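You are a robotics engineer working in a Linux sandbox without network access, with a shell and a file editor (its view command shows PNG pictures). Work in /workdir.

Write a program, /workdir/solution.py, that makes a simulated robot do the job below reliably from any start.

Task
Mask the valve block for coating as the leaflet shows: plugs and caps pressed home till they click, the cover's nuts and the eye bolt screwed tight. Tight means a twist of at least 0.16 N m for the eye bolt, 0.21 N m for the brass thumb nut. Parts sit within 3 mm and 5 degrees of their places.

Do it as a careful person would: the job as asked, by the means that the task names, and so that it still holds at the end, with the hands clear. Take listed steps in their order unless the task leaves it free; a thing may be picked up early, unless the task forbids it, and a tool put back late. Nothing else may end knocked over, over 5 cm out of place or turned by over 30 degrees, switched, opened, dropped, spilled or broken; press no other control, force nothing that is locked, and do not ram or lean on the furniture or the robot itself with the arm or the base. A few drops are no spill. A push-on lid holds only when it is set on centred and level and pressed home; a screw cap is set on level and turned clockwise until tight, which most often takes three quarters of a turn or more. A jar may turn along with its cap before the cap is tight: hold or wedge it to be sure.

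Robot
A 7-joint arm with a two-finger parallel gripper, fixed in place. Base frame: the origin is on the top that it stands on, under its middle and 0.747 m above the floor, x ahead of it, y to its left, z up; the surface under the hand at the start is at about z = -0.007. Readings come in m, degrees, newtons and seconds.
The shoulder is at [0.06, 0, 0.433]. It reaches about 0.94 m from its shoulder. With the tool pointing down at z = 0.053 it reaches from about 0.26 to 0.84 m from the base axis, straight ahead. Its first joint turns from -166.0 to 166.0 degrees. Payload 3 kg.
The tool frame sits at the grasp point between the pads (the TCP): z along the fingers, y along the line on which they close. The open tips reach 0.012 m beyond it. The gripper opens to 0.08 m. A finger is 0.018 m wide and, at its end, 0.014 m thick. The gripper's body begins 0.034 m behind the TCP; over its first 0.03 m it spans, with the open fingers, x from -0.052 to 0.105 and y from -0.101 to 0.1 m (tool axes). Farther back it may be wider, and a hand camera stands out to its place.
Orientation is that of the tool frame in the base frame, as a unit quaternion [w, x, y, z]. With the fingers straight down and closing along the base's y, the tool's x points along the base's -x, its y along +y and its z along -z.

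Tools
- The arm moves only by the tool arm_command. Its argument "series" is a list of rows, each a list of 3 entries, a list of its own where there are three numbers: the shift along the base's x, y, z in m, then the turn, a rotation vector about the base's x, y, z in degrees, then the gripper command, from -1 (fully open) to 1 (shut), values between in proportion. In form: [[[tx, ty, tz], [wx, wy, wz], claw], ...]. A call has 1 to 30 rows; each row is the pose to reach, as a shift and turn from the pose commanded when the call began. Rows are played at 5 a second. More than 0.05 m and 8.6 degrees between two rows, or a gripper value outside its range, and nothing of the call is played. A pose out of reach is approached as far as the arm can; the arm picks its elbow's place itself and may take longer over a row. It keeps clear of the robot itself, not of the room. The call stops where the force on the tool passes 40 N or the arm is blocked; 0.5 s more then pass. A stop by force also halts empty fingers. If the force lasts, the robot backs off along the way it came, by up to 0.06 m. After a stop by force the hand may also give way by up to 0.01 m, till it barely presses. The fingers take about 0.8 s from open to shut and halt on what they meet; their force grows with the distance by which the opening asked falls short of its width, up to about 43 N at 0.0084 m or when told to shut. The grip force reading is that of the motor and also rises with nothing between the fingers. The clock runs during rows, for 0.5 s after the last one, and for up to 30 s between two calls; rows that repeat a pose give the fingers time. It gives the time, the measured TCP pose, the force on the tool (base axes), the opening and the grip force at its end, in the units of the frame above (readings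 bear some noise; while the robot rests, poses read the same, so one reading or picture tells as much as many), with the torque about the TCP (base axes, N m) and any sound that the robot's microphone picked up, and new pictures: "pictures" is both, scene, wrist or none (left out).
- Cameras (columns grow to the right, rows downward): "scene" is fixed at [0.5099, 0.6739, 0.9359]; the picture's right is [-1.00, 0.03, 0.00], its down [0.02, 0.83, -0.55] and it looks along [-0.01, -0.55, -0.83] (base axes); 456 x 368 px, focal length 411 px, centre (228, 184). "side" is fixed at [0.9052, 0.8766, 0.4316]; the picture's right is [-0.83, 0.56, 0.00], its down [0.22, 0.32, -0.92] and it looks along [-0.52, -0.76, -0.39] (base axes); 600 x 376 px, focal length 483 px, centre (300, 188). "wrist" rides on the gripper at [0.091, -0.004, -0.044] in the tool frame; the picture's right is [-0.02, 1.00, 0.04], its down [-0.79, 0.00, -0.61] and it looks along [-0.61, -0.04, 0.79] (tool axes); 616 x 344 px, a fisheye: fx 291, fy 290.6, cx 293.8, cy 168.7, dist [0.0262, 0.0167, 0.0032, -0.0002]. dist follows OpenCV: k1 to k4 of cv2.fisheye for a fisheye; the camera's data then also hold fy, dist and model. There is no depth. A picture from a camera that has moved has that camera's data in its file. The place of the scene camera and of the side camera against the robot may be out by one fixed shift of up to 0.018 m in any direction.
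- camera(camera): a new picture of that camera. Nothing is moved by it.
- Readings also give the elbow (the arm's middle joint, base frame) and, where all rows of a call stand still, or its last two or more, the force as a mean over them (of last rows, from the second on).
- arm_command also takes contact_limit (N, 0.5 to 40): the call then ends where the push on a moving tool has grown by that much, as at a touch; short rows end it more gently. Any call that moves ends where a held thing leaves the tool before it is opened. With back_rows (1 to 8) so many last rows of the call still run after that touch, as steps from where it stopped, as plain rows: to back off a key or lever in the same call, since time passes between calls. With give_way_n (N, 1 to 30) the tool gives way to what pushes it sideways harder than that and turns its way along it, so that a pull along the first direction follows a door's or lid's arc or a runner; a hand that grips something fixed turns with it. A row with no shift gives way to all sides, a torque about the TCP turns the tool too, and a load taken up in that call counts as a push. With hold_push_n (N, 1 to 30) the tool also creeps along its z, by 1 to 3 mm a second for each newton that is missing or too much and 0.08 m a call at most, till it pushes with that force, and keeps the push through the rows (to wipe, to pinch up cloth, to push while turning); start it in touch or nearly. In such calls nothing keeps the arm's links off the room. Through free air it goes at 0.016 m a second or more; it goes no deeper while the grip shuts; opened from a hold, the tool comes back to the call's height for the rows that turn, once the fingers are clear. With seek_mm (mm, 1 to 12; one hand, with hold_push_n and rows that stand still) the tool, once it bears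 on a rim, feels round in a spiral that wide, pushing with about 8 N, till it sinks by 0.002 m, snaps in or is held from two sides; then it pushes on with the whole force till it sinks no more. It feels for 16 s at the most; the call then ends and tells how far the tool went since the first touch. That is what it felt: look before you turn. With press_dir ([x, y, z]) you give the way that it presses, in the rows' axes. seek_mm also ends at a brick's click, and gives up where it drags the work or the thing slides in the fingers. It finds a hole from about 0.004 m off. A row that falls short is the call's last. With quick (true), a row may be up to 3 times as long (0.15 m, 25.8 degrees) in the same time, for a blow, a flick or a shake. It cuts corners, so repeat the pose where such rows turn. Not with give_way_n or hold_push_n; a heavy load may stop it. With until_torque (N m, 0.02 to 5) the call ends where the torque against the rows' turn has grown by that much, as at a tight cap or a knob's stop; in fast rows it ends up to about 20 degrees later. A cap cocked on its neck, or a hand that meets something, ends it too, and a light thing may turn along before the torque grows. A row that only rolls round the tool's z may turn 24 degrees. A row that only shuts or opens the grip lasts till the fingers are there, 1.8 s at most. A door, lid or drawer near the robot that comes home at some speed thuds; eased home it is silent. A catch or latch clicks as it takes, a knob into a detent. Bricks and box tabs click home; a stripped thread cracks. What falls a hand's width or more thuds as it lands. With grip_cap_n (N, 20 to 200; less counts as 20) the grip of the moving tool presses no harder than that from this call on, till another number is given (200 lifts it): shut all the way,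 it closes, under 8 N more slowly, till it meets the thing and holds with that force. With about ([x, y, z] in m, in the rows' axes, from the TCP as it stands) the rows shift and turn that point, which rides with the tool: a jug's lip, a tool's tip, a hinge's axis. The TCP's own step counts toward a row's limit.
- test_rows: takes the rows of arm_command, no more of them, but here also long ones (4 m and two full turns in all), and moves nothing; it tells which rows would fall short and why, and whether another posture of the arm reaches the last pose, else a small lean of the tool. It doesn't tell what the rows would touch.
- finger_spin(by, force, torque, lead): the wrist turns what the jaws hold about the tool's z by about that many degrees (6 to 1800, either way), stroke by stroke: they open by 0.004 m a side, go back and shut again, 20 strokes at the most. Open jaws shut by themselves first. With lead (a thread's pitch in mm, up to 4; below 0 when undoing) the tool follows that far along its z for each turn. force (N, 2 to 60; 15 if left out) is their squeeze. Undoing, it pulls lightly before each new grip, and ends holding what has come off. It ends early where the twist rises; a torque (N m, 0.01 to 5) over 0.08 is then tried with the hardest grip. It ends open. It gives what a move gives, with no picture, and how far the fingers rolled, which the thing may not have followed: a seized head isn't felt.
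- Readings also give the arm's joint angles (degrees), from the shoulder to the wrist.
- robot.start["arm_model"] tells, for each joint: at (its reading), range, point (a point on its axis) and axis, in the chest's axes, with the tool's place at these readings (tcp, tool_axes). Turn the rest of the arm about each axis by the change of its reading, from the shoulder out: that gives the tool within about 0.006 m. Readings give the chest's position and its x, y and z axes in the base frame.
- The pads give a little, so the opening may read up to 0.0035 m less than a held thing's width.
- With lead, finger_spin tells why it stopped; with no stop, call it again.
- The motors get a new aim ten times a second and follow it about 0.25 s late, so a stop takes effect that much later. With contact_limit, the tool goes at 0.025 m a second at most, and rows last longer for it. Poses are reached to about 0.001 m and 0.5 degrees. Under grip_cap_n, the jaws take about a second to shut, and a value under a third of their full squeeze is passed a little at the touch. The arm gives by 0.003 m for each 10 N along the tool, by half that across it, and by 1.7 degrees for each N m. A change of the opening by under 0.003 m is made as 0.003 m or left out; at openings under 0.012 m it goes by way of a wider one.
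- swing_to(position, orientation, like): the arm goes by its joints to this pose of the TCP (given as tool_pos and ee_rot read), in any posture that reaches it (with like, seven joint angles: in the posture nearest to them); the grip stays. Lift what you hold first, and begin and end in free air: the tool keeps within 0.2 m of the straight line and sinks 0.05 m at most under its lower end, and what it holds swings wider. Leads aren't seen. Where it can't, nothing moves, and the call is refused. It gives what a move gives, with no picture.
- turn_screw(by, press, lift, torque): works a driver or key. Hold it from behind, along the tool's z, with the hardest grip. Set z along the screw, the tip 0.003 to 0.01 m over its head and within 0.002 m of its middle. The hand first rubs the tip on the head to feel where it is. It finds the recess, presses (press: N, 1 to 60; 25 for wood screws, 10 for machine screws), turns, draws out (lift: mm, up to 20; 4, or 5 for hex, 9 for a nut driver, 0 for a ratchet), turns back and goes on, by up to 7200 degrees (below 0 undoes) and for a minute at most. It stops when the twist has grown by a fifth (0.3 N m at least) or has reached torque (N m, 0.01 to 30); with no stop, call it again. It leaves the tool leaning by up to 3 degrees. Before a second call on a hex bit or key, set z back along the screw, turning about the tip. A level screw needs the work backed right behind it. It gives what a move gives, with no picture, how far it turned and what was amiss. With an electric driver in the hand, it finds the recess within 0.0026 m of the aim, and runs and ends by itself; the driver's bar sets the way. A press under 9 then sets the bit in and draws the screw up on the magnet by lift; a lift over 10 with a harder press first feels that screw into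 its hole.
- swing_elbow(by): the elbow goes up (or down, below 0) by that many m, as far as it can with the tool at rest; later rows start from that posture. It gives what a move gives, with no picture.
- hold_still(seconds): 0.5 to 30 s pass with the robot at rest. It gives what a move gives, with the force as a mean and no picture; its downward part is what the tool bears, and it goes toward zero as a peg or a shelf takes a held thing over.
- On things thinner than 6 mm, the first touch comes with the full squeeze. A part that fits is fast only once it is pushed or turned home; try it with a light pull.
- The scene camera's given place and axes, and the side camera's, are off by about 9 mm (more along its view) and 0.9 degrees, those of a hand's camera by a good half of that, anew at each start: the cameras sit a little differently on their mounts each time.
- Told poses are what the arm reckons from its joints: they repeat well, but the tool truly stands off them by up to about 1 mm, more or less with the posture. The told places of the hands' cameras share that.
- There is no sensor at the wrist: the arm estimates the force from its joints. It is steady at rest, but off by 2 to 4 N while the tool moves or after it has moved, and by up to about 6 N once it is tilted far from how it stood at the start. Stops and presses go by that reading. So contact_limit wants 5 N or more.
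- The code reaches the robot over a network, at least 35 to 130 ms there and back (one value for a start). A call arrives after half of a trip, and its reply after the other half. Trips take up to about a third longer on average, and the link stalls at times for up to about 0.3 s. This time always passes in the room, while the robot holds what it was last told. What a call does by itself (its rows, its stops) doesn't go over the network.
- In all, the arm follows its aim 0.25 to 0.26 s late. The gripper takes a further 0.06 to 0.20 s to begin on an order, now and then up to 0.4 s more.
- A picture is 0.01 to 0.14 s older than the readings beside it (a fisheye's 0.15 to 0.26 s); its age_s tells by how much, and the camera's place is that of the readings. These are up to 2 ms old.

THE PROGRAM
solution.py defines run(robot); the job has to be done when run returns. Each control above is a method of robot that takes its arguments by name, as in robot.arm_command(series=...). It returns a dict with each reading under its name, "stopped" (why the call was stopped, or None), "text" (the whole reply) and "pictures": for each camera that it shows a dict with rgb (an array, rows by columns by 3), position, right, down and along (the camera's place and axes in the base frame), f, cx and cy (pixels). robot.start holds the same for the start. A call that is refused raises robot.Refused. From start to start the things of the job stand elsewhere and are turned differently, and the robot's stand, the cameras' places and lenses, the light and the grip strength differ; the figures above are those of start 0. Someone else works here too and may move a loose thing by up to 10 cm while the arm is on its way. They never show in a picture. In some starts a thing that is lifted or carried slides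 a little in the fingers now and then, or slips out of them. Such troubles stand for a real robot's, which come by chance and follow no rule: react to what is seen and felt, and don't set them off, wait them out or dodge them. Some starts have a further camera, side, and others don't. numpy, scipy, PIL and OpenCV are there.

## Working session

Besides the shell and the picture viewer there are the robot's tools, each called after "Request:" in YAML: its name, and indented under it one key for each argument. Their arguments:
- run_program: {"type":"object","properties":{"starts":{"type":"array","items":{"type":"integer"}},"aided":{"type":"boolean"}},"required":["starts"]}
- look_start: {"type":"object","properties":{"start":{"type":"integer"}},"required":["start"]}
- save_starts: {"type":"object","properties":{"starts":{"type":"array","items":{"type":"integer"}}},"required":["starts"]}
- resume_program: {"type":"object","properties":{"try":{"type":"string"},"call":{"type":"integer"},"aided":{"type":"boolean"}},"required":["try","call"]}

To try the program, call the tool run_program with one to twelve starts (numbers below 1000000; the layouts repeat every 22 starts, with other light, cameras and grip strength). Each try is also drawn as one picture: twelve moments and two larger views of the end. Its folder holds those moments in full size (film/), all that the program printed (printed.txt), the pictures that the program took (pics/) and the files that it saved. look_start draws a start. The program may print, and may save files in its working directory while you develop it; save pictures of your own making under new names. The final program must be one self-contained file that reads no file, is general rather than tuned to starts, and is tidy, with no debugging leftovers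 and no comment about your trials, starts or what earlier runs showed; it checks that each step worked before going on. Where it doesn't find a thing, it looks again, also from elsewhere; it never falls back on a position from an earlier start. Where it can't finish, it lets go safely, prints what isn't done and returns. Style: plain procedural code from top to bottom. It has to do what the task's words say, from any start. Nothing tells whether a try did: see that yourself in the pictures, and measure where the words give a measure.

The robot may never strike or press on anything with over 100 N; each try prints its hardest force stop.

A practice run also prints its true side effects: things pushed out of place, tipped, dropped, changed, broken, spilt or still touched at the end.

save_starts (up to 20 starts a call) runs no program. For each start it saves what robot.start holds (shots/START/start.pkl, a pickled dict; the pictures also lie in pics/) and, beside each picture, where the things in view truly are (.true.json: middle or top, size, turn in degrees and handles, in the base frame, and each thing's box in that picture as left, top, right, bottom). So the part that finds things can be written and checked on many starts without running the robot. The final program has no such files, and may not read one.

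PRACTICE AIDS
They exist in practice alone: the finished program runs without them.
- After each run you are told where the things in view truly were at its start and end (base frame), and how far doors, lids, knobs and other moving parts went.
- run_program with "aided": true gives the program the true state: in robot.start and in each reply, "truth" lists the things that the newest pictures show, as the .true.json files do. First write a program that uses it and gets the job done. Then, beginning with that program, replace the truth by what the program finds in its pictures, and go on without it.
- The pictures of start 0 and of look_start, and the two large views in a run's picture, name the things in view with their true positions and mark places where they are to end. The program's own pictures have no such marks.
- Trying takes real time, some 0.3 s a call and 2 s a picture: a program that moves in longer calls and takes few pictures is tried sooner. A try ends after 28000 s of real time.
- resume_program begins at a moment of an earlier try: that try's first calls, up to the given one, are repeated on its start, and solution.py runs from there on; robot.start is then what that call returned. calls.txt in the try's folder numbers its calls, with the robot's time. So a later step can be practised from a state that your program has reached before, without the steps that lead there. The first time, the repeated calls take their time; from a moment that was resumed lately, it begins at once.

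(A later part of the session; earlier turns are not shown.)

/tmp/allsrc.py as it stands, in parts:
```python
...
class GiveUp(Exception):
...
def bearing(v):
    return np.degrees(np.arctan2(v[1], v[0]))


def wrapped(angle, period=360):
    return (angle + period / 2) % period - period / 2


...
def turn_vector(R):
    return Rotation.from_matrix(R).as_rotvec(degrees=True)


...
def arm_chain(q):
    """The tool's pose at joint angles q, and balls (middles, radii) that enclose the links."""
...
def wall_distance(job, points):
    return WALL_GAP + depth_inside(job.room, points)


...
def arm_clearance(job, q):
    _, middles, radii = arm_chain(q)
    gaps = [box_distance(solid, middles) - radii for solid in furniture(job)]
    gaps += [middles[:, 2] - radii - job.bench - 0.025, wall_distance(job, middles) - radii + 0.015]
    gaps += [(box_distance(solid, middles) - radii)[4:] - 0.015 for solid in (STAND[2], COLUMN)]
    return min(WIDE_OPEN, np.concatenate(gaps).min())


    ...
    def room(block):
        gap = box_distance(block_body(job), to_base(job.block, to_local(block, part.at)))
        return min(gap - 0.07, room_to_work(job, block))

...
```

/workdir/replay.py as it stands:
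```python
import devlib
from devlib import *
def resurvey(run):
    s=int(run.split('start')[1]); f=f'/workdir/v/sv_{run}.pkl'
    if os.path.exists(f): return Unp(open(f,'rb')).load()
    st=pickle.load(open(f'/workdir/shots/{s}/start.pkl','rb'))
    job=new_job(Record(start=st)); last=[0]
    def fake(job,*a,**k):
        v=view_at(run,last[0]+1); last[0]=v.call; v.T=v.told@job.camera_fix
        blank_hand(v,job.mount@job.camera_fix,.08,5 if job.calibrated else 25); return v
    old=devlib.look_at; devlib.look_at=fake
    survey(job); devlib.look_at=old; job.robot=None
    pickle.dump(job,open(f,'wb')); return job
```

Request:
resume_program:
  try: "071_start262"
  call: 1078
  aided: true

```text
start 262: the program ran to its end; ended at 1679 s after 3 calls; force stops 0; side effects: the hand isn't clear of mk nut2; picture: runs/073_start262/film.png
truly, at the start (base frame, m): flange cover middle [0.486, 0.608, 0.001], turned -77.0 degrees; red masking plug middle [0.226, 0.235, 0.007], turned 74.0 degrees; red masking plug middle [0.286, 0.244, 0.007], turned 37.0 degrees; blue masking plug middle [0.56, 0.467, 0.004], turned 32.0 degrees; blue masking plug middle [0.313, 0.485, 0.004], turned 52.0 degrees; blue masking plug middle [0.015, 0.438, 0.004], turned -128.0 degrees; green masking plug middle [0.373, 0.521, 0.002], turned -159.0 degrees; green masking plug middle [0.463, 0.497, 0.002], turned -14.0 degrees; yellow stud cap middle [0.237, 0.539, 0.002], turned -53.0 degrees; yellow stud cap middle [0.703, 0.508, 0.002], turned 175.0 degrees; yellow stud cap middle [0.545, 0.562, 0.002], turned -122.0 degrees; yellow stud cap middle [0.194, 0.167, 0.002], turned 82.0 degrees; brass thumb nut middle [0.057, 0.404, 0.003], turned -14.0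 degrees; brass thumb nut middle [0.05, 0.271, 0.003], turned -178.0 degrees; eye bolt middle [0.293, 0.414, 0.002], turned -168.0 degrees; leaflet middle [0.622, 0.107, 0.118], turned -166.0 degrees
truly, at the end (base frame, m): flange cover middle [0.554, 0.279, 0.043], turned 163.0 degrees; red masking plug middle [0.362, 0.339, 0.037], turned 28.0 degrees; red masking plug middle [0.422, 0.32, 0.037], turned 35.0 degrees; blue masking plug middle [0.411, 0.284, 0.037], turned 61.0 degrees; blue masking plug middle [0.453, 0.31, 0.037], turned -28.0 degrees; blue masking plug middle [0.403, 0.365, 0.037], turned 49.0 degrees; green masking plug middle [0.434, 0.355, 0.037], turned 1.0 degrees; green masking plug middle [0.392, 0.329, 0.037], turned 158.0 degrees; yellow stud cap middle [0.351, 0.301, 0.045], turned 64.0 degrees; yellow stud cap middle [0.464, 0.348, 0.045], turned 171.0 degrees; yellow stud cap middle [0.441, 0.273, 0.045], turned 152.0 degrees; yellow stud cap middle [0.374, 0.376, 0.045], turned -49.0 degrees; brass thumb nut middle [0.564, 0.311, 0.057], turned -141.0 degrees; brass thumb nut middle [0.544, 0.247, 0.063], turned -132.0 degrees; eye bolt middle [0.293, 0.414, 0.002], turned -168.0 degrees; valve block middle [0.465, 0.307, 0.028], turned 163.0 degrees
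start 1674.6 [0.5441, 0.2475, 0.0659] q [30.4, 40.8, -2.6, 123.0, 5.7, 16.1, 17.6] elbow [0.294, 0.1332, 0.6179] F [-0.7, -0.7, -0.3] 0.0339 None
roll 1677.4 [0.5435, 0.248, 0.0666] q [-9.4, 48.7, 31.5, 118.6, -55.0, 28.8, -147.5] elbow [0.3471, -0.0041, 0.5891] F [0.5, 1.0, -0.8] 0.0339 stopped in row 10: the arm was blocked (forearm on something outside); the commanded pose is now the measured one
still 1679.0 [0.5435, 0.248, 0.0666] q [-9.4, 48.7, 31.5, 118.6, -54.9, 28.8, -147.5] elbow [0.3471, -0.0041, 0.5891] F [0.4, 1.0, -0.9] 0.0339 None
```

```bash
cd /workdir; ls runs/073_start262/pics; cat > t52.py <<'E'
from replay import *
job=resurvey('071_start262')
q0=np.array([30.4, 40.8, -2.6, 123.0, 5.7, 16.1, 17.6]); q1=np.array([-9.4, 48.7, 31.5, 118.6, -55.0, 28.8, -147.5])
print(wrapped(bearing(arm_chain(q1)[0][:,0])-bearing(arm_chain(q0)[0][:,0]))%360)
def jac(q):
    T=arm_chain(q)[0]
    return np.array([np.r_[M[:3,3]-T[:3,3],0.001*turn_vector(M[:3,:3]@T[:3,:3].T)] for M in [arm_chain(q+.01*s)[0] for s in np.eye(7)]]).T*100
q=q0.copy()
for a in range(0,301,2):
    if a%30==0: print(a,q.round(1),arm_chain(q)[1][0],round(arm_clearance(job,q),3))
    q=q+np.linalg.pinv(jac(q))@np.r_[0,0,0,0,0,0.002]
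_,m,r=arm_chain(q1); print((wall_distance(job,m)-r).round(3)); print(m); print(job.room.points[job.room.vertices])
f=glob.glob('runs/073_start262/pics/*side.png'); print(f)
cv2.imwrite('v/a.png',cv2.resize(cv2.imread(sorted(f)[-1]),None,fx=1.6,fy=1.6))
E
python3 t52.py; grep -n "extend_room\|job.room" src/*.py
```

```text
1147_side.json
1147_side.png
206.23141428078696
0 [ 30.4  40.8  -2.6 123.    5.7  16.1  17.6] [0.2938 0.1328 0.6184] 0.03
30 [ 24.2  40.8   2.1 123.   -5.   16.   -4.8] [0.3039 0.113  0.6185] 0.03
60 [ 18.   41.2   6.9 122.7 -15.5  16.7 -27.3] [0.3134 0.0927 0.617 ] 0.03
90 [ 11.8  42.   11.9 122.  -25.4  18.2 -50.4] [0.3221 0.0721 0.614 ] 0.03
120 [  5.7  43.2  17.1 121.  -34.3  20.3 -74.3] [0.33   0.0516 0.6093] 0.03
150 [  0.1  44.8  22.2 120.1 -42.2  23.  -99.2] [0.3369 0.0315 0.6034] 0.03
180 [  -5.1   46.7   27.1  119.2  -48.9   25.9 -125.1] [0.3426 0.0126 0.5963] 0.03
210 [  -9.7   48.8   31.6  118.4  -54.7   28.8 -151.8] [ 0.3472 -0.005   0.5884] 0.03
240 [ -13.6   50.9   35.6  117.8  -59.6   31.7 -179.1] [ 0.3508 -0.021   0.5801] 0.014
270 [ -17.    53.1   39.1  117.4  -63.8   34.4 -207. ] [ 0.3536 -0.0353  0.5717] -0.0
300 [ -19.9   55.2   42.2  117.1  -67.4   36.9 -235.4] [ 0.3556 -0.0482  0.5632] -0.013
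[0.017 0.106 0.138 0.201 0.253 0.241 0.173 0.172 0.179 0.183 0.187 0.189]
[[ 0.3471 -0.0038  0.5887]
 [ 0.4435  0.0402  0.5374]
 [ 0.458   0.0703  0.476 ]
 [ 0.4276  0.1223  0.4146]
 [ 0.4196  0.1634  0.3531]
 [ 0.4362  0.1978  0.2828]
 [ 0.4968  0.1737  0.274 ]
 [ 0.5254  0.2098  0.2738]
 [ 0.5443  0.2486  0.3036]
 [ 0.5442  0.2485  0.2636]
 [ 0.544   0.2484  0.2236]
 [ 0.5439  0.2483  0.1886]]
[[ 0.7009  0.5066]
 [ 0.4851  0.6077]
 [ 0.238   0.538 ]
 [ 0.015   0.4381]
 [-0.08    0.09  ]
 [-0.08    0.    ]
 [ 0.06    0.    ]
 [ 0.48    0.0067]
 [ 0.4898  0.0077]
 [ 0.4991  0.0105]
 [ 0.5078  0.0151]
 [ 0.5154  0.0213]
 [ 0.5216  0.0289]
 [ 0.6811  0.2794]
 [ 0.6972  0.3152]
 [ 0.7052  0.3536]
 [ 0.7049  0.3931]]
['runs/073_start262/pics/1147_side.png']
src/d_space.py:11:def extend_room(job, points):
src/d_space.py:13:    job.room = ConvexHull(np.vstack([job.room.points, np.reshape(points, (-1, 3))[:, :2]]))
src/d_space.py:21:    return WALL_GAP + depth_inside(job.room, points)
src/j_survey.py:13:    job.room = ConvexHull([(-0.08, 0), (-0.08, 0.09), (0.06, 0), (0.06, 0.09)])
src/j_survey.py:14:    extend_room(job, [circle(0.1) + job.middle, circle(0.05) + job.tool[:3, 3]])
src/j_survey.py:31:    extend_room(job, to_base(job.block, circle(1) * [0.22, 0.2, 0] + [0, -0.08, 0]))
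src/j_survey.py:155:    extend_room(job, known)
src/l_find.py:50:        extend_room(job, part.at)
src/l_find.py:70:    extend_room(job, part.at)
```

View /workdir/v/a.png

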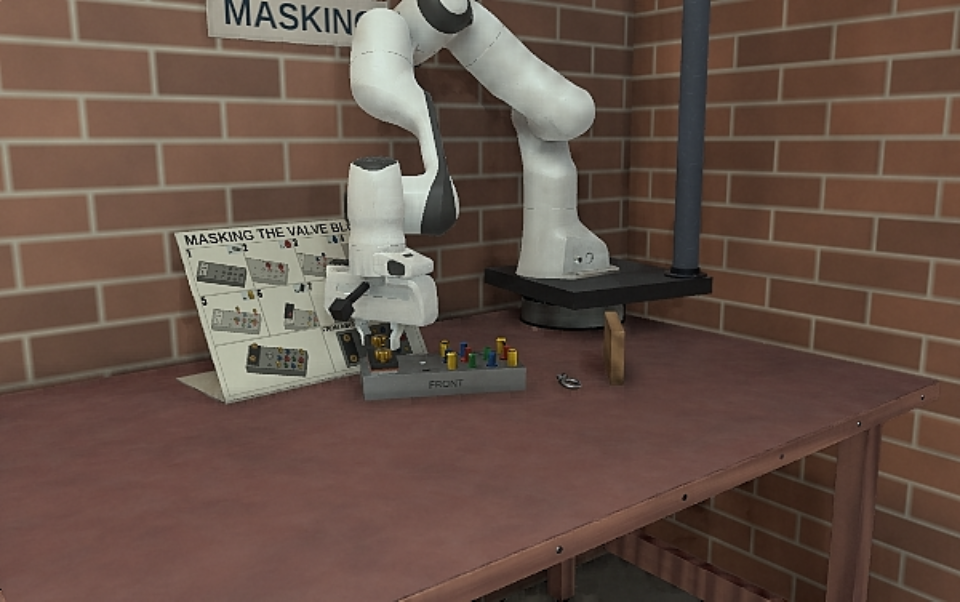

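```bash
cd /workdir; cat > t53.py <<'E'
from devlib import *
p=json.load(open('runs/073_start262/pics/1147_side.json'))
def ray(u,v): return np.array(p['along'])+(u/1.6-p['cx'])/p['f']*np.array(p['right'])+(v/1.6-p['cy'])/p['f']*np.array(p['down'])
o=np.array(p['position'])
for u,v in((0,403),(180,380),(490,331),(630,311),(940,383)):
    d=ray(u,v); print((u,v),o+d*(-.005-o[2])/d[2])
for u,v in((208,32),(350,42)):
    d=ray(u,v); print('sign',o+d*(-.14-o[1])/d[1])
E
python3 t53.py; cat P.sh; cat t7.py; sed -n 1,45p src/j_survey.py; sed -n 140,165p src/j_survey.py; ls t*.py | tr '\n' ' '
```

```text
(0, 403) [ 1.0638  0.0815 -0.005 ]
(180, 380) [ 0.8091  0.0864 -0.005 ]
(490, 331) [ 0.199   0.0292 -0.005 ]
(630, 311) [-0.1742  0.0113 -0.005 ]
(940, 383) [-0.2612  0.6881 -0.005 ]
sign [ 0.6863 -0.14    0.5672]
sign [ 0.4185 -0.14    0.5634]
export OMP_NUM_THREADS=1 OPENBLAS_NUM_THREADS=1; (python3 t7.py "range(0,11)" $1 > /tmp/a.txt 2>&1 & python3 t7.py "range(11,22)" $1 > /tmp/b.txt 2>&1; wait); cat /tmp/a.txt /tmp/b.txt
# offline planning test
from devlib import *
B=pickle.load(open('blocks.pkl','rb'))
LIM=np.array([[-164,164],[-99,99],[-164,164],[6,174],[-164,164],[-33,179],[-209,119.]])
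def mkjob(s,seed=0):
    rng=np.random.default_rng(seed*100+s)
    j=Record(**vars(B[s])); j.bench=j.block[2,3]-j.size*BLOCK[2]; j.limits=LIM; j.held=None; j.chance=rng; j.opening=.03; j.parts=[]; j.failed_postures=[]; j.seats=list_seats()
    j.middle=to_base(j.block,(0,-.08,0)); j.q=np.array([bearing(j.middle),5,0,142,0,33,0.])
    for t in truth(s):
        k=NAMES.get(t['name'][:3])
        if k:
            T=resting_pose(j,k,*t['centre'][:2],t['yaw'] if k=='cover' and seed==0 else rng.uniform(0,360),KINDS[k].tilts[0],j.bench)
            j.parts.append(Record(kind=k,at=middle_of(j,k,T),T=T,seat=None))
    j.room=ConvexHull([(-0.08, 0), (-0.08, 0.09), (0.06, 0), (0.06, 0.09)])
    extend_room(j, to_base(j.block, circle(1) * [0.22, 0.2, 0] + [0, -0.08, 0]))
    known=np.vstack([p.at for p in j.parts]+[box_skin(block_body(j),1)]); j.worktop=ConvexHull(known[:,:2]); extend_room(j,known)
    return j
def go(j,w):
    r=route(j,w.q); S=obstacles(j); c=[round(1000*clearance(j,q,S)) for q in (j.q,w.q)]; j.q=w.q; return "" if r else f"!ROUTE{c}"
import devlib
def fake_draw(j,f):
    sv={n:getattr(devlib,n) for n in('set_fingers','travel','approach','move','rise','check_block')}
    for n in sv: setattr(devlib,n,lambda *a,**k:None)
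    devlib.move=lambda j,T,*a:print('  drag to',T[:2,3],end=' ')
    devlib.approach=lambda j,T,*a:print('  from',T[:2,3],end=' ')
    try: f()
    except Trouble as e: print(e)
    for n in sv: setattr(devlib,n,sv[n])
    print('room',round(room_to_work(j,j.block),3),'disp',round(displacement(j,j.block),2),'gap',round(stand_gap(j,j.block,STUD_PLACES),3))
def pull(job):
    job.first_block=job.block
    if room_to_work(job,job.block)<.015: fake_draw(job,lambda:draw_block(job, lambda block: room_to_work(job, block)))
def plan(j):
    out=[]; pull(j)
    for seat in j.seats:
        ps=[p for p in j.parts if p.kind==seat.kind and not p.seat]
        if not ps: out.append('-'); continue
        p=ps[0]; o=seat.kind[:2]
        if not fitting_grasps(j,p,p.T,seat): o+='!SEAT'
        for k in range(6):
            w=way_to_fit(j,p,seat)
            if (w and not needs_turning(p.kind,p.T)) or 'SEAT' in o: break
            turning=bool(w)
            w=w or way_to_shift(j,p)
            if not w:
                nb=[x for x in sorted(j.parts,key=lambda x:length(x.at-p.at))[1:] if not x.seat and length(x.at-p.at)<.13]
                if not nb and 'D' not in o: o+='D'; fake_draw(j,lambda:make_room(j,p)); continue
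                if not nb: o+=f'!SHIFT{p.at.round(2)}'; break
                d=(free_spots(j,nb[0])[0]-nb[0].at)*[1,1,0]; nb[0].T=shifted(nb[0].T,d); nb[0].at=nb[0].at+d; o+='N'; continue
            j.opening=w.opening; o+=go(j,w)
            sk=abs(w.T[:3,1]@p.T[:3,1 if p.kind=='cover' else 2])
            o+='T' if turning else 's' if sk<.2 else f'R{np.degrees(np.arcsin(min(sk,1))):.0f}'
            j.held=p; j.in_hand=inverse(w.T)@p.T; j.rest_turn=righted(j) if turning else w.T[:3,:3]; j.opening-=.008
            try: w=way_to_lay(j,seat)
            except Trouble: o+='!LAY'; w=None; break
            o+=go(j,w); p.T=w.T@j.in_hand; a=middle_of(j,p.kind,p.T)
            if turning and tilt_of(p.T)>8: o+=str(round(tilt_of(p.T)))
            p.T=resting_pose(j,p.kind,a[0],a[1],bearing(p.T[:,0]),0 if tilt_of(p.T)<20 else KINDS[p.kind].tilts[0],j.bench); p.at=middle_of(j,p.kind,p.T); j.held=None; w=None
        if w:
            j.opening=w.opening; o+=go(j,w); j.held=p; j.in_hand=inverse(w.T)@p.T; j.opening=grip_width(j,p.kind)
            w=way_to_seat(j,p,seat,j.in_hand)
            o+=go(j,w) if w else '!PLACE'
        else: o+='!'
        j.held=None; p.seat=seat; p.T=w.T@j.in_hand if w else seat_pose(j,seat)
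        if p.kind in TIGHT:
            try: o+=str(round(way_to_screw(j,p).sweep))
            except Trouble: o+='!SCREW'
        p.T=home_pose(j,p); out.append(o)
    if displacement(j,j.block)>.9: fake_draw(j,lambda:put_block_back(j))
    return ' '.join(out)
if __name__=='__main__':
  for s in eval(sys.argv[1]):
    j=mkjob(s,int(sys.argv[2])); t0=time.time()
    print(s,f'r{length(j.block[:2,3]):.2f}',plan(j),round(time.time()-t0),flush=True)
# ---------------------------------------------------------------- getting to know the bench

def new_job(robot):
    start = robot.start
    job = Record(robot=robot, limits=np.array(start['arm_model']['range'], float), claw=-1.0,
                 hues=dict(HUES), seats=list_seats(), filled=set(), failed_postures=[], force_stops=0,
                 held=None, in_hand=None, clicked=False, nudged=False, deadline=4200, chance=np.random.default_rng(0))
    take_readings(job, start)
    job.aim, job.goal = job.tool, job.q
    job.mount = inverse(job.tool) @ make_view(start['pictures']['wrist']).told
    scene = make_view(start['pictures']['scene'])
    job.middle = turn('z', bearing(on_level(scene, scene.centre, 0))) @ [0.45, 0, 0]
    job.room = ConvexHull([(-0.08, 0), (-0.08, 0.09), (0.06, 0), (0.06, 0.09)])
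    extend_room(job, [circle(0.1) + job.middle, circle(0.05) + job.tool[:3, 3]])
    return job


def locate_block(job):
    """Looks over the bench from high up until the block is seen."""
    best = 0.35
    for side, far in ((0, 1), (25, 1.1), (-25, 1.1), (0, 1.4), (55, 1), (-55, 1)):
        spot = turn('z', side) @ job.middle * [far, far, 1]
        score, block, size = find_block(look_at(job, spot, 0.48), spot + UP * BLOCK[2], 0.42)
        if score > best:
            best, job.block, job.size = score, block, size
        if best > 0.7:
            break
    if job.block is None:
        raise Trouble('the valve block is not to be seen')
    job.middle = to_base(job.block, (0, -0.08, 0))
    extend_room(job, to_base(job.block, circle(1) * [0.22, 0.2, 0] + [0, -0.08, 0]))


def overview(job, x, y, side=(0, 0, 1), distance=0.46):
    """A look from high up at a place on the bench, given in the block's frame."""
    spot = to_base(job.block, (x, y, -BLOCK[2]))
    spot[:2] *= max(1, 0.33 / length(spot[:2]))
    return look_at(job, spot, distance, job.block[:3, :3] @ side)


def locate_holder(job, views):
    """Finds the holder in the views, and adds further ones while it is in doubt."""
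    for place in ((0.25, -0.05, (-0.3, -0.3, 1)), (0.4, -0.1, (-0.3, 0, 1)), (0, -0.2), (-0.25, -0.1)):
        score, job.holder = find_holder(job, views)
        if score > 0.3:
        if score > 0.33:
            break
        views.append(overview(job, x, 0.2, (0, -0.5, 1), 0.55))
    else:
        raise Trouble('the leaflet is not to be seen')
    job.leaflet = leaflet
    locate_holder(job, views)
    views = measure_block(job, views)
    job.holder = find_holder(job, views[:-6])[1]
    learn_ground(job, views)
    for view in views:
        blank_hand(view, job.mount @ job.camera_fix, FULL_OPENING, 8)
        update_parts(job, view)
    known = np.vstack([part.at for part in job.parts if part.trust > 1] + [box_skin(block_body(job), 1)])
    job.worktop, job.first_block = ConvexHull(known[:, :2]), job.block
    extend_room(job, known)
    set_lookout(job)


t1.py t10.py t11.py t12.py t13.py t14.py t15.py t16.py t17.py t18.py t19.py t2.py t20.py t21.py t22.py t23.py t24.py t25.py t26.py t27.py t28.py t29.py t3.py t30.py t31.py t32.py t33.py t34.py t35.py t36.py t37.py t38.py t39.py t4.py t40.py t41.py t42.py t43.py t44.py t45.py t46.py t47.py t48.py t5.py t50.py t51.py t52.py t53.py t6.py t7.py t8.py t9.py truthlib.py 
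```

```bash
cd /workdir && cat src/k_grasp.py
```

```text
# ---------------------------------------------------------------- choosing grasps

HOVER = 0.04
PLAY = 0.016
LEAST_GAP = 0.0008


def grip_width(job, kind):
    return job.size * {'cap': 0.0154, 'nut': 0.0265, 'eye bolt': 0.034, 'cover': 0.044}.get(kind, 0.011)


def tilt_of(T):
    return angle_between(T[:3, 2], UP)


def grasp(job, kind, slant, spin=0):
    """The tool's pose in a part's frame: the fingers come in at `slant` to its axis and close across it,
    with the camera on the side of the part's lower end."""
    ahead = TIP * np.cos(np.radians(slant)) + 0.009 * abs(np.sin(np.radians(slant)))
    height = ahead + {'cap': 0.008, 'nut': 0.003, 'cover': 0.002}.get(kind, job.size * 0.015 + 0.0015)
    if kind == 'eye bolt':
        height = job.size * 0.0325 + (0.009 if spin % 180 else 0.002)
    return pose(turn('z', spin - 90) @ turn('y', 180 - slant), UP * height)


def off_floor(job, T, opening):
    """A grasp, raised if the fingertips would meet the face below."""
    tips = to_base(T, [(x, y, TIP) for x in (-0.009, 0.009) for y in (-0.014 - opening / 2, 0.014 + opening / 2)])
    return shifted(T, UP * max(floor_under(job, T[:3, 3]) + 0.001 - tips[:, 2].min(), 0))


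def plate_gap(points):
    """How far points are from under the plate of the robot's stand."""
    return box_distance(padded(STAND[0], UP), points).min()


def backed_off(T, by):
    """The tool's pose higher up. Where it slants in under the plate, it is also drawn back as far."""
    under = tilt_of(T) < 150 and plate_gap(T[:3, 3]) < 0.008
    return shifted(T, by * (UP - under * unit(T[:3, 2] * [1, 1, 0])))


def hand_gaps(job, solids, poses, openings):
    """The least gap that the hand leaves as it sinks into each of the poses; -1 where it is out of reach."""
    gaps = np.full(len(poses), -1.0)
    for i in np.unique(postures(job, poses)[0]):
        gaps[i] = hand_clearance(job, poses[i], openings[i], solids)
        for lift in (HOVER, HOVER / 2) if gaps[i] > -0.005 else ():
            gaps[i] = min(gaps[i], hand_clearance(job, backed_off(poses[i], lift), openings[i], solids))
    return gaps


def from_overhead(job, part, poses, opening, costs=0, least=LEAST_GAP):
    """Yields those of the poses that the hand can sink into from above, the roomiest and easiest first."""
    poses = np.reshape(poses, (-1, 4, 4))
    openings = np.zeros(len(poses)) + opening
    gaps = hand_gaps(job, obstacles(job, part), poses, openings)
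    usable = np.flatnonzero(gaps > least)
    for way in reachable(job, poses[usable], (costs + 0.002 / np.maximum(gaps, 1e-4))[usable]):
        way.index = usable[way.index]
        way.opening, way.above = openings[way.index], backed_off(way.T, HOVER)
        way.q = nearest_posture(job, way.above, way.q)
        if way.q is not None:
            yield way


def first(ways):
    return next(ways, None)


def seat_pose(job, seat):
    return job.block @ pose(at=job.size * seat.at)


def way_to_seat(job, part, seat, in_hand, least=LEAST_GAP):
    """The best tool pose that has a part in its seat, when it is held like that, or None."""
    spins = np.arange(0, 360, 180 if part.kind == 'cover' else 7.5)
    poses = seat_pose(job, seat) @ pose(turn('z', spins)) @ inverse(in_hand)
    return first(from_overhead(job, part, poses, grip_width(job, part.kind) + PLAY / 2, 0, least))


def needs_turning(kind, T):
    """Whether a part has to be turned over on the bench first. Caps and nuts are fitted from upright."""
    return tilt_of(T) > (20 if kind in ('cap', 'nut') else 150)


def is_taken_flat(kind, T):
    return kind == 'eye bolt' and tilt_of(T) < 20


def opening_for(job, kind, T):
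    return (0.009 if is_taken_flat(kind, T) else grip_width(job, kind)) + PLAY + 0.01 * (tilt_of(T) > 150)


def turning_grasps(job, kind, T):
    """Grasps that slant so far that the hand can tip a part towards upright, and their costs."""
    lying, found = tilt_of(T) < 150, []
    at = to_base(T, UP * (0.0175 if lying else 0.008))
    for pitch, cost in ((-52, 0), (-45, 0.3), (30, 0), (23, 0.5)):
        for heading in [90 * np.sign(pitch)] if lying else range(0, 360, 30):
            tool = pose(tool_turn(bearing(T[:, 0]) + heading, pitch), at)
            found.append((inverse(T) @ off_floor(job, tool, opening_for(job, kind, T)), cost))
    return found


def fitting_grasps(job, part, T, seat):
    """The grasps (in its frame) by which a part that lies at T could go to its seat, or be turned
    over if it needs that, and their costs."""
    tilt, opening, found = tilt_of(T), opening_for(job, part.kind, T), []
    if needs_turning(part.kind, T):
        return turning_grasps(job, part.kind, T)
    if tilt < 20:
        spins = {'cover': (0, 180), 'eye bolt': (90, 270)}.get(part.kind, range(0, 360, 30))
        for slant in (0, -20, 20, -40):
            way = way_to_seat(job, part, seat, inverse(grasp(job, part.kind, slant)))
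            found += [(grasp(job, part.kind, slant, spin), way.cost + abs(slant) / 10) for spin in spins if way]
    else:
        for pitch in (35, 42, 48, 53):
            held = grasp(job, part.kind, tilt - pitch)
            held[1, 3] = (off_floor(job, T @ held, opening) - T @ held)[2, 3] / T[2, 1]
            way = way_to_seat(job, part, seat, inverse(held))
            found += [(held, way.cost)] if way else []
    return found


def way_to_fit(job, part, seat):
    """The best way to take a part by one of its fitting grasps, or None."""
    grasps = fitting_grasps(job, part, part.T, seat)
    return first(from_overhead(job, part, [part.T @ held for held, _ in grasps],
                               opening_for(job, part.kind, part.T), np.array([cost for _, cost in grasps])))


def shifting_grip(job, part, corners, skew, pitch, lean, offset, lift):
    """A grip on a part that is only to be laid elsewhere: the tool's pose, the opening and the cost.
    `skew` is its heading against the part's length, `offset` its place along that heading, from -1 to 1,
    and `lift` how far up it takes the part, from 0 to 1."""
    heading, lying = bearing(part.T[:, 0]) - 90 + skew, 20 < tilt_of(part.T) < 150
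    askew = abs(wrapped(skew, 180)) if lying or part.kind == 'cover' else 0
    at, (along, across, _) = part.at, turn('z', heading).T
    if askew < 20 and part.kind not in ('cap', 'nut', 'cover') and tilt_of(part.T) < 150:
        at = to_base(part.T, UP * job.size * (0.0325 if part.kind == 'eye bolt' else 0.026))
    reach = 0.035 if part.kind == 'cover' and askew < 40 else 0.014 if lying and askew < 20 else 0.008
    at = at + offset * reach * along
    between = np.r_[0, (corners[np.abs((corners - at) @ along) < 0.016] - at) @ across]
    at, opening = at + across * (between.max() + between.min()) / 2, np.ptp(between) + 0.008 + abs(lean) / 5000
    cost = abs(pitch) / 60 + (abs(lean) + min(askew, 110 - askew)) / 15 + 2 * offset ** 2 + 4 * lift
    T = shifted(off_floor(job, pose(tool_turn(heading, pitch, lean), at), opening), UP * lift * 0.008)
    pads = to_base(T, [[(x, y * np.ptp(between), TIP) for x in (-0.009, 0.009)] for y in (-0.5, 0.5)])
    both_hold = pads[..., 2].min(1).max() < part.at[2] + 0.001
    return T, opening, cost if opening < FULL_OPENING and both_hold else np.inf


def way_to_shift(job, part):
    """The best way to take a part just to lay it elsewhere, or None. Square grips are tried first,
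    then others, and last such as lie close to the roomiest of these."""
    corners, pitches = to_base(part.T, np.vstack(shape(job, part.kind))), (-53, -45, -30, -15, 0, 10, 20, 30)
    choices = np.array(list(product((0, 180), pitches, (0, -10, 10), [0], [0])))
    is_covered = plate_gap(part.at) < 0.005
    for stage in range(9 if is_covered else 6):
        grips = [(choice, *shifting_grip(job, part, corners, *choice)) for choice in choices]
        choices, poses, openings, costs = map(np.array, zip(*(grip for grip in grips if grip[3] < np.inf)))
        way = first(from_overhead(job, part, poses, openings, costs))
        if way and (stage or way.cost < 3.5):
            return way
        if stage:
            roomiest = choices[np.argsort(-hand_gaps(job, obstacles(job, part), poses, openings))[:25]]
            choices = job.chance.normal(np.repeat(roomiest, 30, 0), [5, 4, 4, 0.25, 0.3 * is_covered])
            choices[:, 2:] = np.clip(choices[:, 2:], [-14, -1, 0], [14, 1, 1])
        else:
            choices = np.array(list(product(range(0, 360, 15), pitches, (0, -10, 10), (0, -0.5, 0.5, -1, 1), [0])))
    return None


def righted(job):
    """The tool's turn that has the held part as nearly upright as the bench allows."""
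    turns = tool_turn(0, np.arange(-60, 45))
    load = np.vstack([to_base(job.in_hand, np.vstack(shape(job, job.held.kind))), FINGER_SKIN])
    turns = turns[(turns[:, 2] @ HAND_SKIN.T).min(1) > (turns[:, 2] @ load.T).min(1) + 0.005]
    return turns[np.argmax(turns[:, 2] @ job.in_hand[:3, 2])]


def free_spots(job, part):
    """Places on the bench with room around them, the handiest first."""
    grid = level_grid(np.r_[job.middle[:2], job.bench], 0.42, 0.02).reshape(-1, 3)
    gaps = [box_distance(solid, grid + UP * lift) for solid in obstacles(job, part) for lift in (0.01, 0.08)]
    gap = np.min(gaps + [depth_inside(job.worktop, grid) + 0.045], 0)
    cost = 0.1 / np.maximum(gap, 1e-3) + ((length(grid[:, :2]) - 0.52) / 0.22) ** 2
    spots, needed = [], height_of(job, part.kind)
    for i in np.argsort(cost):
        if gap[i] > needed and len(spots) < 18 and all(length(grid[i] - spot) > 0.05 for spot in spots):
            spots.append(grid[i])
    return spots


def way_to_lay(job, seat=None):
    """Where to lay the held part down; if a seat is given, so that it can be fitted from there."""
    part, opening = job.held, job.opening + PLAY
    load = to_base(job.in_hand, np.vstack(shape(job, part.kind)))
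    height = 0.0005 - (np.vstack([load, finger_skin(opening)]) @ job.rest_turn[2]).min()
    turns, spots = turn('z', np.arange(0, 360, 20)) @ job.rest_turn, free_spots(job, part)
    lays = [pose(turns, spot + UP * height) for spot in spots]
    grasps = fitting_grasps(job, part, lays[0][0] @ job.in_hand, seat)[:4] if seat and lays else []
    for k in range(0, len(lays) if grasps else 0, 3):
        some = np.vstack(lays[k:k + 3])
        picks = [T @ job.in_hand @ held for T in some for held, _ in grasps]
        costs = np.tile([cost for _, cost in grasps], len(some))
        for taken in from_overhead(job, part, picks, opening, costs):
            way = first(from_overhead(job, part, some[taken.index // len(grasps)], opening))
            if way:
                return way
    for poses in lays:
        way = first(from_overhead(job, part, poses, opening))
        if way:
            return way
    raise Trouble('there is no free place on the bench')
```

```bash
cd /workdir && grep -l "was blocked" runs/*/printed.txt runs/*/log.txt 2>/dev/null; grep -h -o "was blocked ([^)]*)" runs/*/printed.txt | sort | uniq -c; cat V.py; awk '$2>1085 && $2<1235' runs/071_start266/calls.txt | awk '{printf "%s:%s:%s ",$1,int($2),substr($4,1,3)}'; echo; sed -n 45,140p src/j_survey.py | grep -n "overview\|look_at\|travel"; sed -n 35,125p src/l_find.py
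```

```text
runs/009_start42/printed.txt
runs/012_start42/printed.txt
runs/071_start262/printed.txt
runs/073_start262/printed.txt
      7 was blocked (forearm on something outside)
# V.py run:call ...  -> v/a.png
from devlib import *
ims=[]
for a in sys.argv[1:]:
    if ':' in a: run,a=a.split(':')
    v=view_at(run,int(a)); ims.append(text(bgr(v),f'{run} {v.call}'))
tile(ims,min(len(ims),2 if len(ims)<5 else 3),scale=1 if len(ims)<5 else .75)
656:1086:hol 657:1086:cam 658:1088:swi 659:1090:swi 660:1093:swi 661:1094:hol 662:1094:cam 663:1096:swi 664:1097:hol 665:1098:cam 666:1099:arm 667:1101:swi 668:1103:swi 669:1106:swi 670:1107:hol 671:1107:cam 672:1109:arm 673:1110:swi 674:1113:swi 675:1115:hol 676:1115:cam 677:1116:swi 678:1117:swi 679:1118:hol 680:1119:cam 681:1120:swi 682:1121:hol 683:1122:cam 684:1124:swi 685:1127:swi 686:1128:hol 687:1128:cam 688:1131:swi 689:1133:swi 690:1136:swi 691:1138:swi 692:1139:swi 693:1140:hol 694:1140:cam 695:1142:swi 696:1145:swi 697:1148:swi 698:1149:hol 699:1149:cam 700:1153:swi 701:1154:hol 702:1154:cam 703:1156:arm 704:1157:swi 705:1161:swi 706:1162:hol 707:1162:cam 708:1163:swi 709:1164:hol 710:1165:cam 711:1166:swi 712:1167:hol 713:1167:cam 714:1169:swi 715:1172:swi 716:1173:hol 717:1173:cam 718:1175:swi 719:1178:swi 720:1181:swi 721:1182:hol 722:1182:cam 723:1185:arm 724:1186:swi 725:1188:swi 726:1189:hol 727:1190:cam 728:1191:swi 729:1192:hol 730:1192:cam 731:1196:swi 732:1197:swi 733:1199:hol 734:1199:cam 735:1202:swi 736:1205:swi 737:1206:swi 738:1207:hol 739:1207:cam 740:1210:arm 741:1211:swi 742:1214:swi 743:1215:hol 744:1216:cam 745:1217:swi 746:1218:hol 747:1218:cam 748:1222:swi 749:1223:swi 750:1224:hol 751:1224:cam 752:1226:swi 753:1229:swi 754:1233:swi 755:1234:hol 756:1234:cam 
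3:        views.append(overview(job, *place))
12:        view = look_at(job, to_base(job.block, (0.03, 0, 0)), 0.19, turn('z', facing) @ side, facing + turned)
27:    return look_at(job, to_base(job.block, (0.025, 0, 0)), distance, job.block[:3, :3] @ side, facing)
63:    travel(job, job.lookout.T, job.lookout.q)
76:        locate_holder(job, [overview(job, *place) for place in ((0.33, 0.03), (0.25, -0.15), (0.1, -0.1))])
86:    views = [overview(job, *place) for place in (
        return None
    before, after = pairs.mean(0)
    yaw = np.diff([bearing(line) for line in pairs[-1] - pairs[0]])[0]
    return pose(turn('z', yaw), after) @ pose(at=-before) @ T


def has_holes_up(kind, T):
    return kind in ('nut', 'cover') and tilt_of(T) < 20


def inspect(job, part):
    """Looks closely at a part, from above and then from one end, to learn what it is and how it lies.
    Where that has failed twice, as with parts that touch, a rough pose has to do."""
    part.T = part.seat = None
    if part.spread > 10:
        extend_room(job, part.at)
    views = [look_at(job, part.at, 0.2 if part.kind == 'cover' else 0.15)]
    update_parts(job, views[0])
    kinds, leeway = [kind for kind in KINDS if look_alike(kind, part.kind)], 0
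    if part.misses > 1 and part.trust > 2:
        kinds, leeway = [job.seats[0].kind], 0.3
    score, T, kind = likeliest(job, views, kinds, part.at)
    if is_good_fit(kind, score + 0.05) and kind != 'cover' and not (kind == 'eye bolt' and on_block(job, part.at)):
        along = unit(T[:3, 2] * [1, 1, 0] + 0.01 * part.at)
        at = middle_of(job, kind, T)
        views.append(look_at(job, at, 0.13, [UP + 1.2 * along, UP - 1.2 * along]))
        score, T, kind = likeliest(job, views, kinds, at)
    if not is_good_fit(kind, score + leeway):
        raise Trouble(f'no {part.kind} is to be made out where one was seen')
    if kind == 'cap':
        T = with_mouth_found(job, views[-1], T)
    refined = by_its_holes(job, views[0], kind, T) if has_holes_up(kind, T) else None
    part.kind, part.T, part.is_rough = kind, T if refined is None else refined, not is_good_fit(kind, score)
    part.at, part.trust, part.misses = middle_of(job, kind, part.T), 4, 0
    part.seat = first(seat for seat in job.seats if np.allclose(seat_pose(job, seat)[:, 3], T[:, 3]))
    extend_room(job, part.at)
    if part not in job.parts:
        job.parts.append(part)


def made_out(job, part):
    """Whether a close look shows how a part lies."""
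    try:
        inspect(job, part)
    except Trouble:
        part.misses += 1
    return part.T is not None


def candidates(job, kind):
    """The parts not yet fitted that may be of a kind, the most promising first."""
    parts = [part for part in job.parts if not is_fitted(job, part)
             and (part.kind == kind or (part.T is None and look_alike(part.kind, kind)))]
    return sorted(parts, key=lambda part: (part.misses // 2, not on_block(job, part.at), not part.seat,
                                           part.misses + part.failures, part.trust < 2, length(part.at - job.middle)))


def search(job, kind):
    """Looks over the bench until a further part of a kind turns up."""
    known = candidates(job, kind)
    x, y, _ = to_local(job.block, job.tool[:3, 3])
    places = [(x, y, UP, 0.3), (x, y)] + sorted(
        [(a, b) for a in (-0.3, -0.1, 0.1, 0.3, 0.5) for b in (-0.25, -0.05, 0.12)],
        key=lambda place: np.hypot(place[0] - x, place[1] - y))
    for place in places:
        try:
            update_parts(job, overview(job, *place))
        except Trouble:
            continue
        if any(part not in known for part in candidates(job, kind)):
            return


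def find_part(job, kind):
    """A part of a kind that stands in an open seat, or else a loose one, inspected."""
    for searches in range(4):
        if searches:
            for part in job.parts:
                part.T = part.T if part.seat else None
            search(job, kind)
        for _ in range(12):
            part = first(part for part in candidates(job, kind) if part.misses < 2 + searches)
            if part is None:
                break
            if ((part.seat and kind in TIGHT) or made_out(job, part)) and part.kind == kind:
                return part
    raise Trouble(f'no {kind} is to be found that can be fitted')
```

```bash
cd /workdir; python3 V.py 071_start266:662 665 671 676 680 683; sed -n 128,136p src/j_survey.py
```

```text
    vars(job).update(camera_fix=pose(), calibrated=False, bench=-0.005, block=None, leaflet=None, holder=None, parts=[])
    locate_block(job)
    views = [overview(job, *place) for place in (
        (-0.3, -0.08), (-0.12, 0.12, (0, -0.35, 1)), (0, -0.12), (0.12, 0.12, (0, -0.35, 1)),
        (0.33, 0.03), (0.25, -0.15))]
    for view in views:
        score, block, _ = find_block(view, job.block[:3, 3], 0.2)
        same = score > 0.3 and length((block - job.block)[:3, 3]) < 0.04
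        view.holes, view.pixels = sight_holes(job, view, 0.008, block) if same else ([], np.zeros((0, 2)))
```

View /workdir/v/a.png

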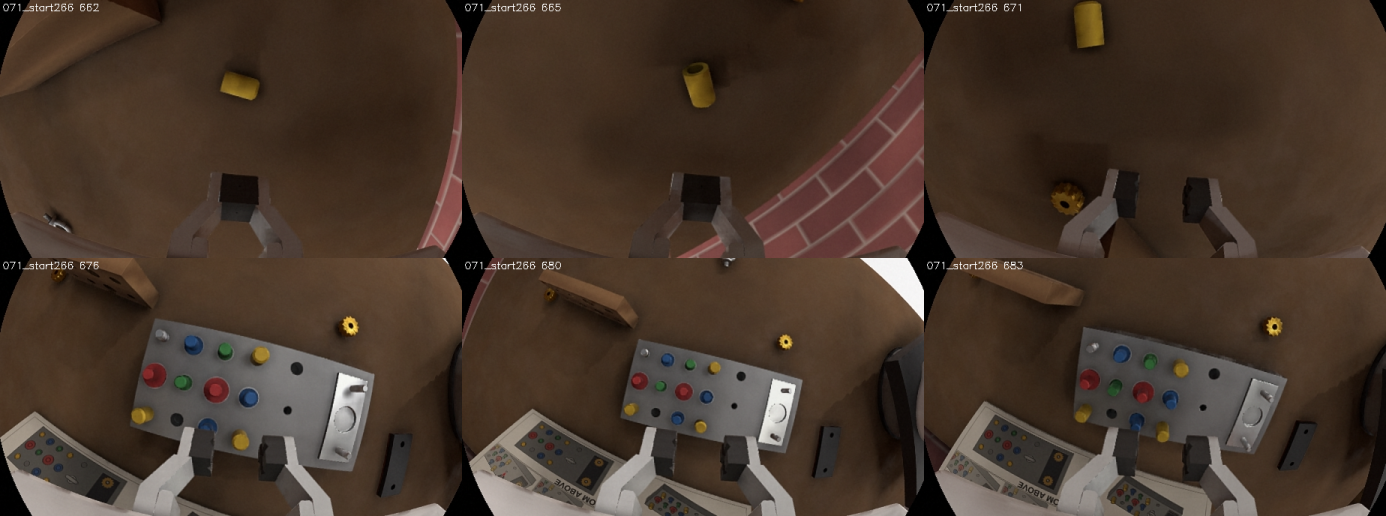

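```bash
cd /workdir && grep -l "met something" runs/*/printed.txt; cat > m15.py <<'E'
import numpy as np
def run(robot):
    def show(t,r): print(t,r['time_s'],r['tool_pos'],'q',r['joint angles'],'elbow',r['elbow'][1],r['stopped'])
    r=robot.start; show('start',r)
    claw=1-2*r['opening']/.08
    def roll(a):
        n=int(abs(a)/23)+1
        show(f'roll {a}',robot.arm_command(series=[[[0,0,0],[0,0,a*k/n],claw] for k in range(1,n+1)]))
    for a in (150,-230,230,-230,230,-230,230,-150,211): roll(a)
    show('elbow',robot.swing_elbow(by=.05))
    show('rise',robot.arm_command(series=[[[0,0,.01*k],[0,0,0],claw] for k in range(1,5)]))
E
cp m15.py solution.py; cat src/m_handle.py | sed -n 1,200p
```

```text
runs/041_start105/printed.txt
runs/041_start111/printed.txt
runs/071_start262/printed.txt
# ---------------------------------------------------------------- taking, laying and setting parts

def sink(job, T, limit, step=0.004):
    """Goes slowly to a pose, or till the tool touches something; gives the height left to go."""
    move(job, T, step, contact_limit=limit)
    return job.tool[2, 3] - T[2, 3]


def rise(job, by=HOVER):
    reply = move(job, backed_off(job.aim, by), 0.012)
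    if reply['stopped']:
        raise Trouble(f'the hand could not rise: {reply["stopped"]}')


def check_held(job):
    if job.opening < 0.004:
        raise Trouble(f'the {job.held.kind} is not between the fingers')


def grip_lightly(job):
    """A soft cap goes onto its stud only while it is round, so it is gripped anew till it is barely squeezed."""
    width = grip_width(job, 'cap')
    for attempt in range(10):
        if attempt:
            set_fingers(job, width + 0.006)
        set_fingers(job, width - 0.0012 - 0.0002 * (attempt % 3))
        stay(job, 1)
        if job.squeeze > 1.5 and job.opening > width - 0.0017 - 0.0001 * attempt:
            return


def seen_again(job, view, part):
    """A part's pose as a view shows it now, if it still lies about as it did."""
    def placed(p):
        return pose(turn('z', p[2]), part.at + [p[0], p[1], 0]) @ shifted(part.T, -part.at)

    refined = by_its_holes(job, view, part.kind, part.T) if part.kind == 'cover' else None
    if refined is not None:
        return refined
    shows_turn = part.kind in ('cover', 'eye bolt') or 20 < tilt_of(part.T) < 150
    score, p = refit(job, view, part.kind, placed, [0.001, 0.001, 3 * shows_turn])
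    if length(p[:2]) > 0.006 or abs(p[2]) > 12 or not (score is None or is_good_fit(part.kind, score + 0.1)):
        update_parts(job, view)
        raise Trouble(f'the {part.kind} no longer lies as it did')
    return placed(p)


def pick(job, part, way, lightly=False):
    """Takes a part and lifts it, after a last look at it."""
    set_fingers(job, way.opening)
    travel(job, way.above, way.q)
    view, in_hand = look(job), inverse(way.T) @ part.T
    if part.seat:
        check_standing(job, view, part)
    T = way.T if part.seat or part.is_rough else seen_again(job, view, part) @ inverse(in_hand)
    approach(job, T)
    job.held, job.rest_turn, part.seat = part, T[:3, :3], None
    job.in_hand = shifted(in_hand, to_local(job.tool, T[:3, 3]) * [1, 0, 1])
    if lightly:
        grip_lightly(job)
    else:
        set_fingers(job, 0, 200 if part.kind in ('cover', 'nut') or is_taken_flat(part.kind, part.T) else 20)
    rise(job)
    check_held(job)


def let_go(job, seat=None):
    """Opens the fingers, notes where the part is left, and lifts the hand clear."""
    part, T = job.held, job.tool @ job.in_hand
    if seat:
        T[:3, 3] = seat_pose(job, seat)[:3, 3]
    set_fingers(job, job.opening + (0.009 if seat else 0.013))
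    job.held, part.T, part.at = None, T, middle_of(job, part.kind, T)
    part.seat = None if seat is PARKING else seat
    rise(job)


def lay_down(job, seat=None):
    way = way_to_lay(job, seat)
    travel(job, way.above, way.q)
    check_held(job)
    sink(job, way.T, 7)
    let_go(job)


def make_room(job, part):
    """Lays the nearest loose neighbour of a part elsewhere, or else slides the holder or the block away from it."""
    def room(block):
        gap = box_distance(block_body(job), to_base(job.block, to_local(block, part.at)))
        return min(gap - 0.07, room_to_work(job, block))

    for other in sorted(job.parts, key=lambda other: length(other.at - part.at)):
        if other is not part and not other.seat and other.misses < 2 and length(other.at - part.at) < 0.13:
            way = made_out(job, other) and way_to_shift(job, other)
            if way:
                pick(job, other, way)
                return lay_down(job)
    if on_block(job, part.at):
        raise Trouble(f'the hand cannot get at the {part.kind}')
    if not nudge_holder(job, part):
        if box_distance(block_body(job), part.at) > 0.1:
            raise Trouble(f'the {part.kind} lies out of reach')
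        draw_block(job, room)


def take_for(job, part, seat):
    """Gets a part into the hand with a grip that suits its seat. On the way it may have to be
    turned over, or laid where the hand can take it so."""
    for _ in range(7):
        fitting = None if part.is_rough else way_to_fit(job, part, seat)
        if fitting and not needs_turning(part.kind, part.T):
            return pick(job, part, fitting, lightly=part.kind == 'cap')
        way = fitting or way_to_shift(job, part)
        if way:
            pick(job, part, way)
            job.rest_turn = righted(job) if fitting else job.rest_turn
            lay_down(job, seat)
        else:
            make_room(job, part)
        inspect(job, part)
    raise Trouble(f'the {part.kind} will not lie so that it can be fitted')


def cap_slide(job):
    """How far the held cap has slid up in the fingers, by its outline in the hand camera's picture."""
    T, slides = job.tool @ job.in_hand, np.arange(-0.006, 0.0145, 0.0005)
    crop = part_crop(job, look(job), 'cap', middle_of(job, 'cap', T))
    masks = [silhouette(crop, shape(job, 'cap'), shifted(T, UP * by)) > 0 for by in slides]
    best = np.argmax([outline_match(crop, mask) + crop.votes[mask].sum() / mask.sum() for mask in masks])
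    if crop.votes[masks[best]].sum() <= 0:
        raise Trouble('the cap is not to be seen between the fingers')
    return slides[best]


def slip_over_stud(job, T, depth):
    """Lowers a cap over its stud. Its grip is too light to feel a miss, which shows as a slide instead."""
    slide = cap_slide(job)
    approach(job, shifted(T, UP * (depth + 0.004 - slide)))
    move(job, shifted(T, UP * (depth - 0.009 - slide)), 0.002)
    if cap_slide(job) - slide > max(0.6 * (T[2, 3] + depth - slide - job.tool[2, 3]), 0.002):
        raise Trouble('the cap does not go onto its stud')
    move(job, shifted(T, UP * 0.003), 0.003)


def feel_into_seat(job, T, depth):
    """Lowers the held part into its seat, and feels around for it if the part bears on the rim.
    An eye bolt that is held by the edges of its ring would tip over in that."""
    kind, opening, enough = job.held.kind, job.opening, np.clip(0.004, 0.35 * depth, 0.6 * depth)
    approach(job, shifted(T, UP * (depth + 0.008)))
    left = sink(job, T, 8, 0.002)
    if left > enough and (kind != 'eye bolt' or opening < 0.02):
        stay(job, 5, hold_push_n=8, seek_mm=4, press_dir=[0, 0, -1])
        left = sink(job, shifted(job.aim, UP * (T - job.aim)[2, 3]), 8, 0.002)
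    if left > enough or abs(job.opening - opening) > 0.003:
        raise Trouble(f'the {kind} does not go into its place')


def set_in(job, seat):
    """Carries the held part to its seat, lowers it in and lets go."""
    way = way_to_seat(job, job.held, seat, job.in_hand, -LEAST_GAP)
    if way is None:
        raise Trouble(f'the {seat.kind} cannot be brought to its place in this grip')
    travel(job, way.above, way.q)
    check_held(job)
    depth = job.size * (seat.rim - seat.at[2])
    job.clicked = False
    if seat.kind == 'cap':
        slip_over_stud(job, way.T, depth)
    else:
        feel_into_seat(job, way.T, depth)
    let_go(job, seat)
```

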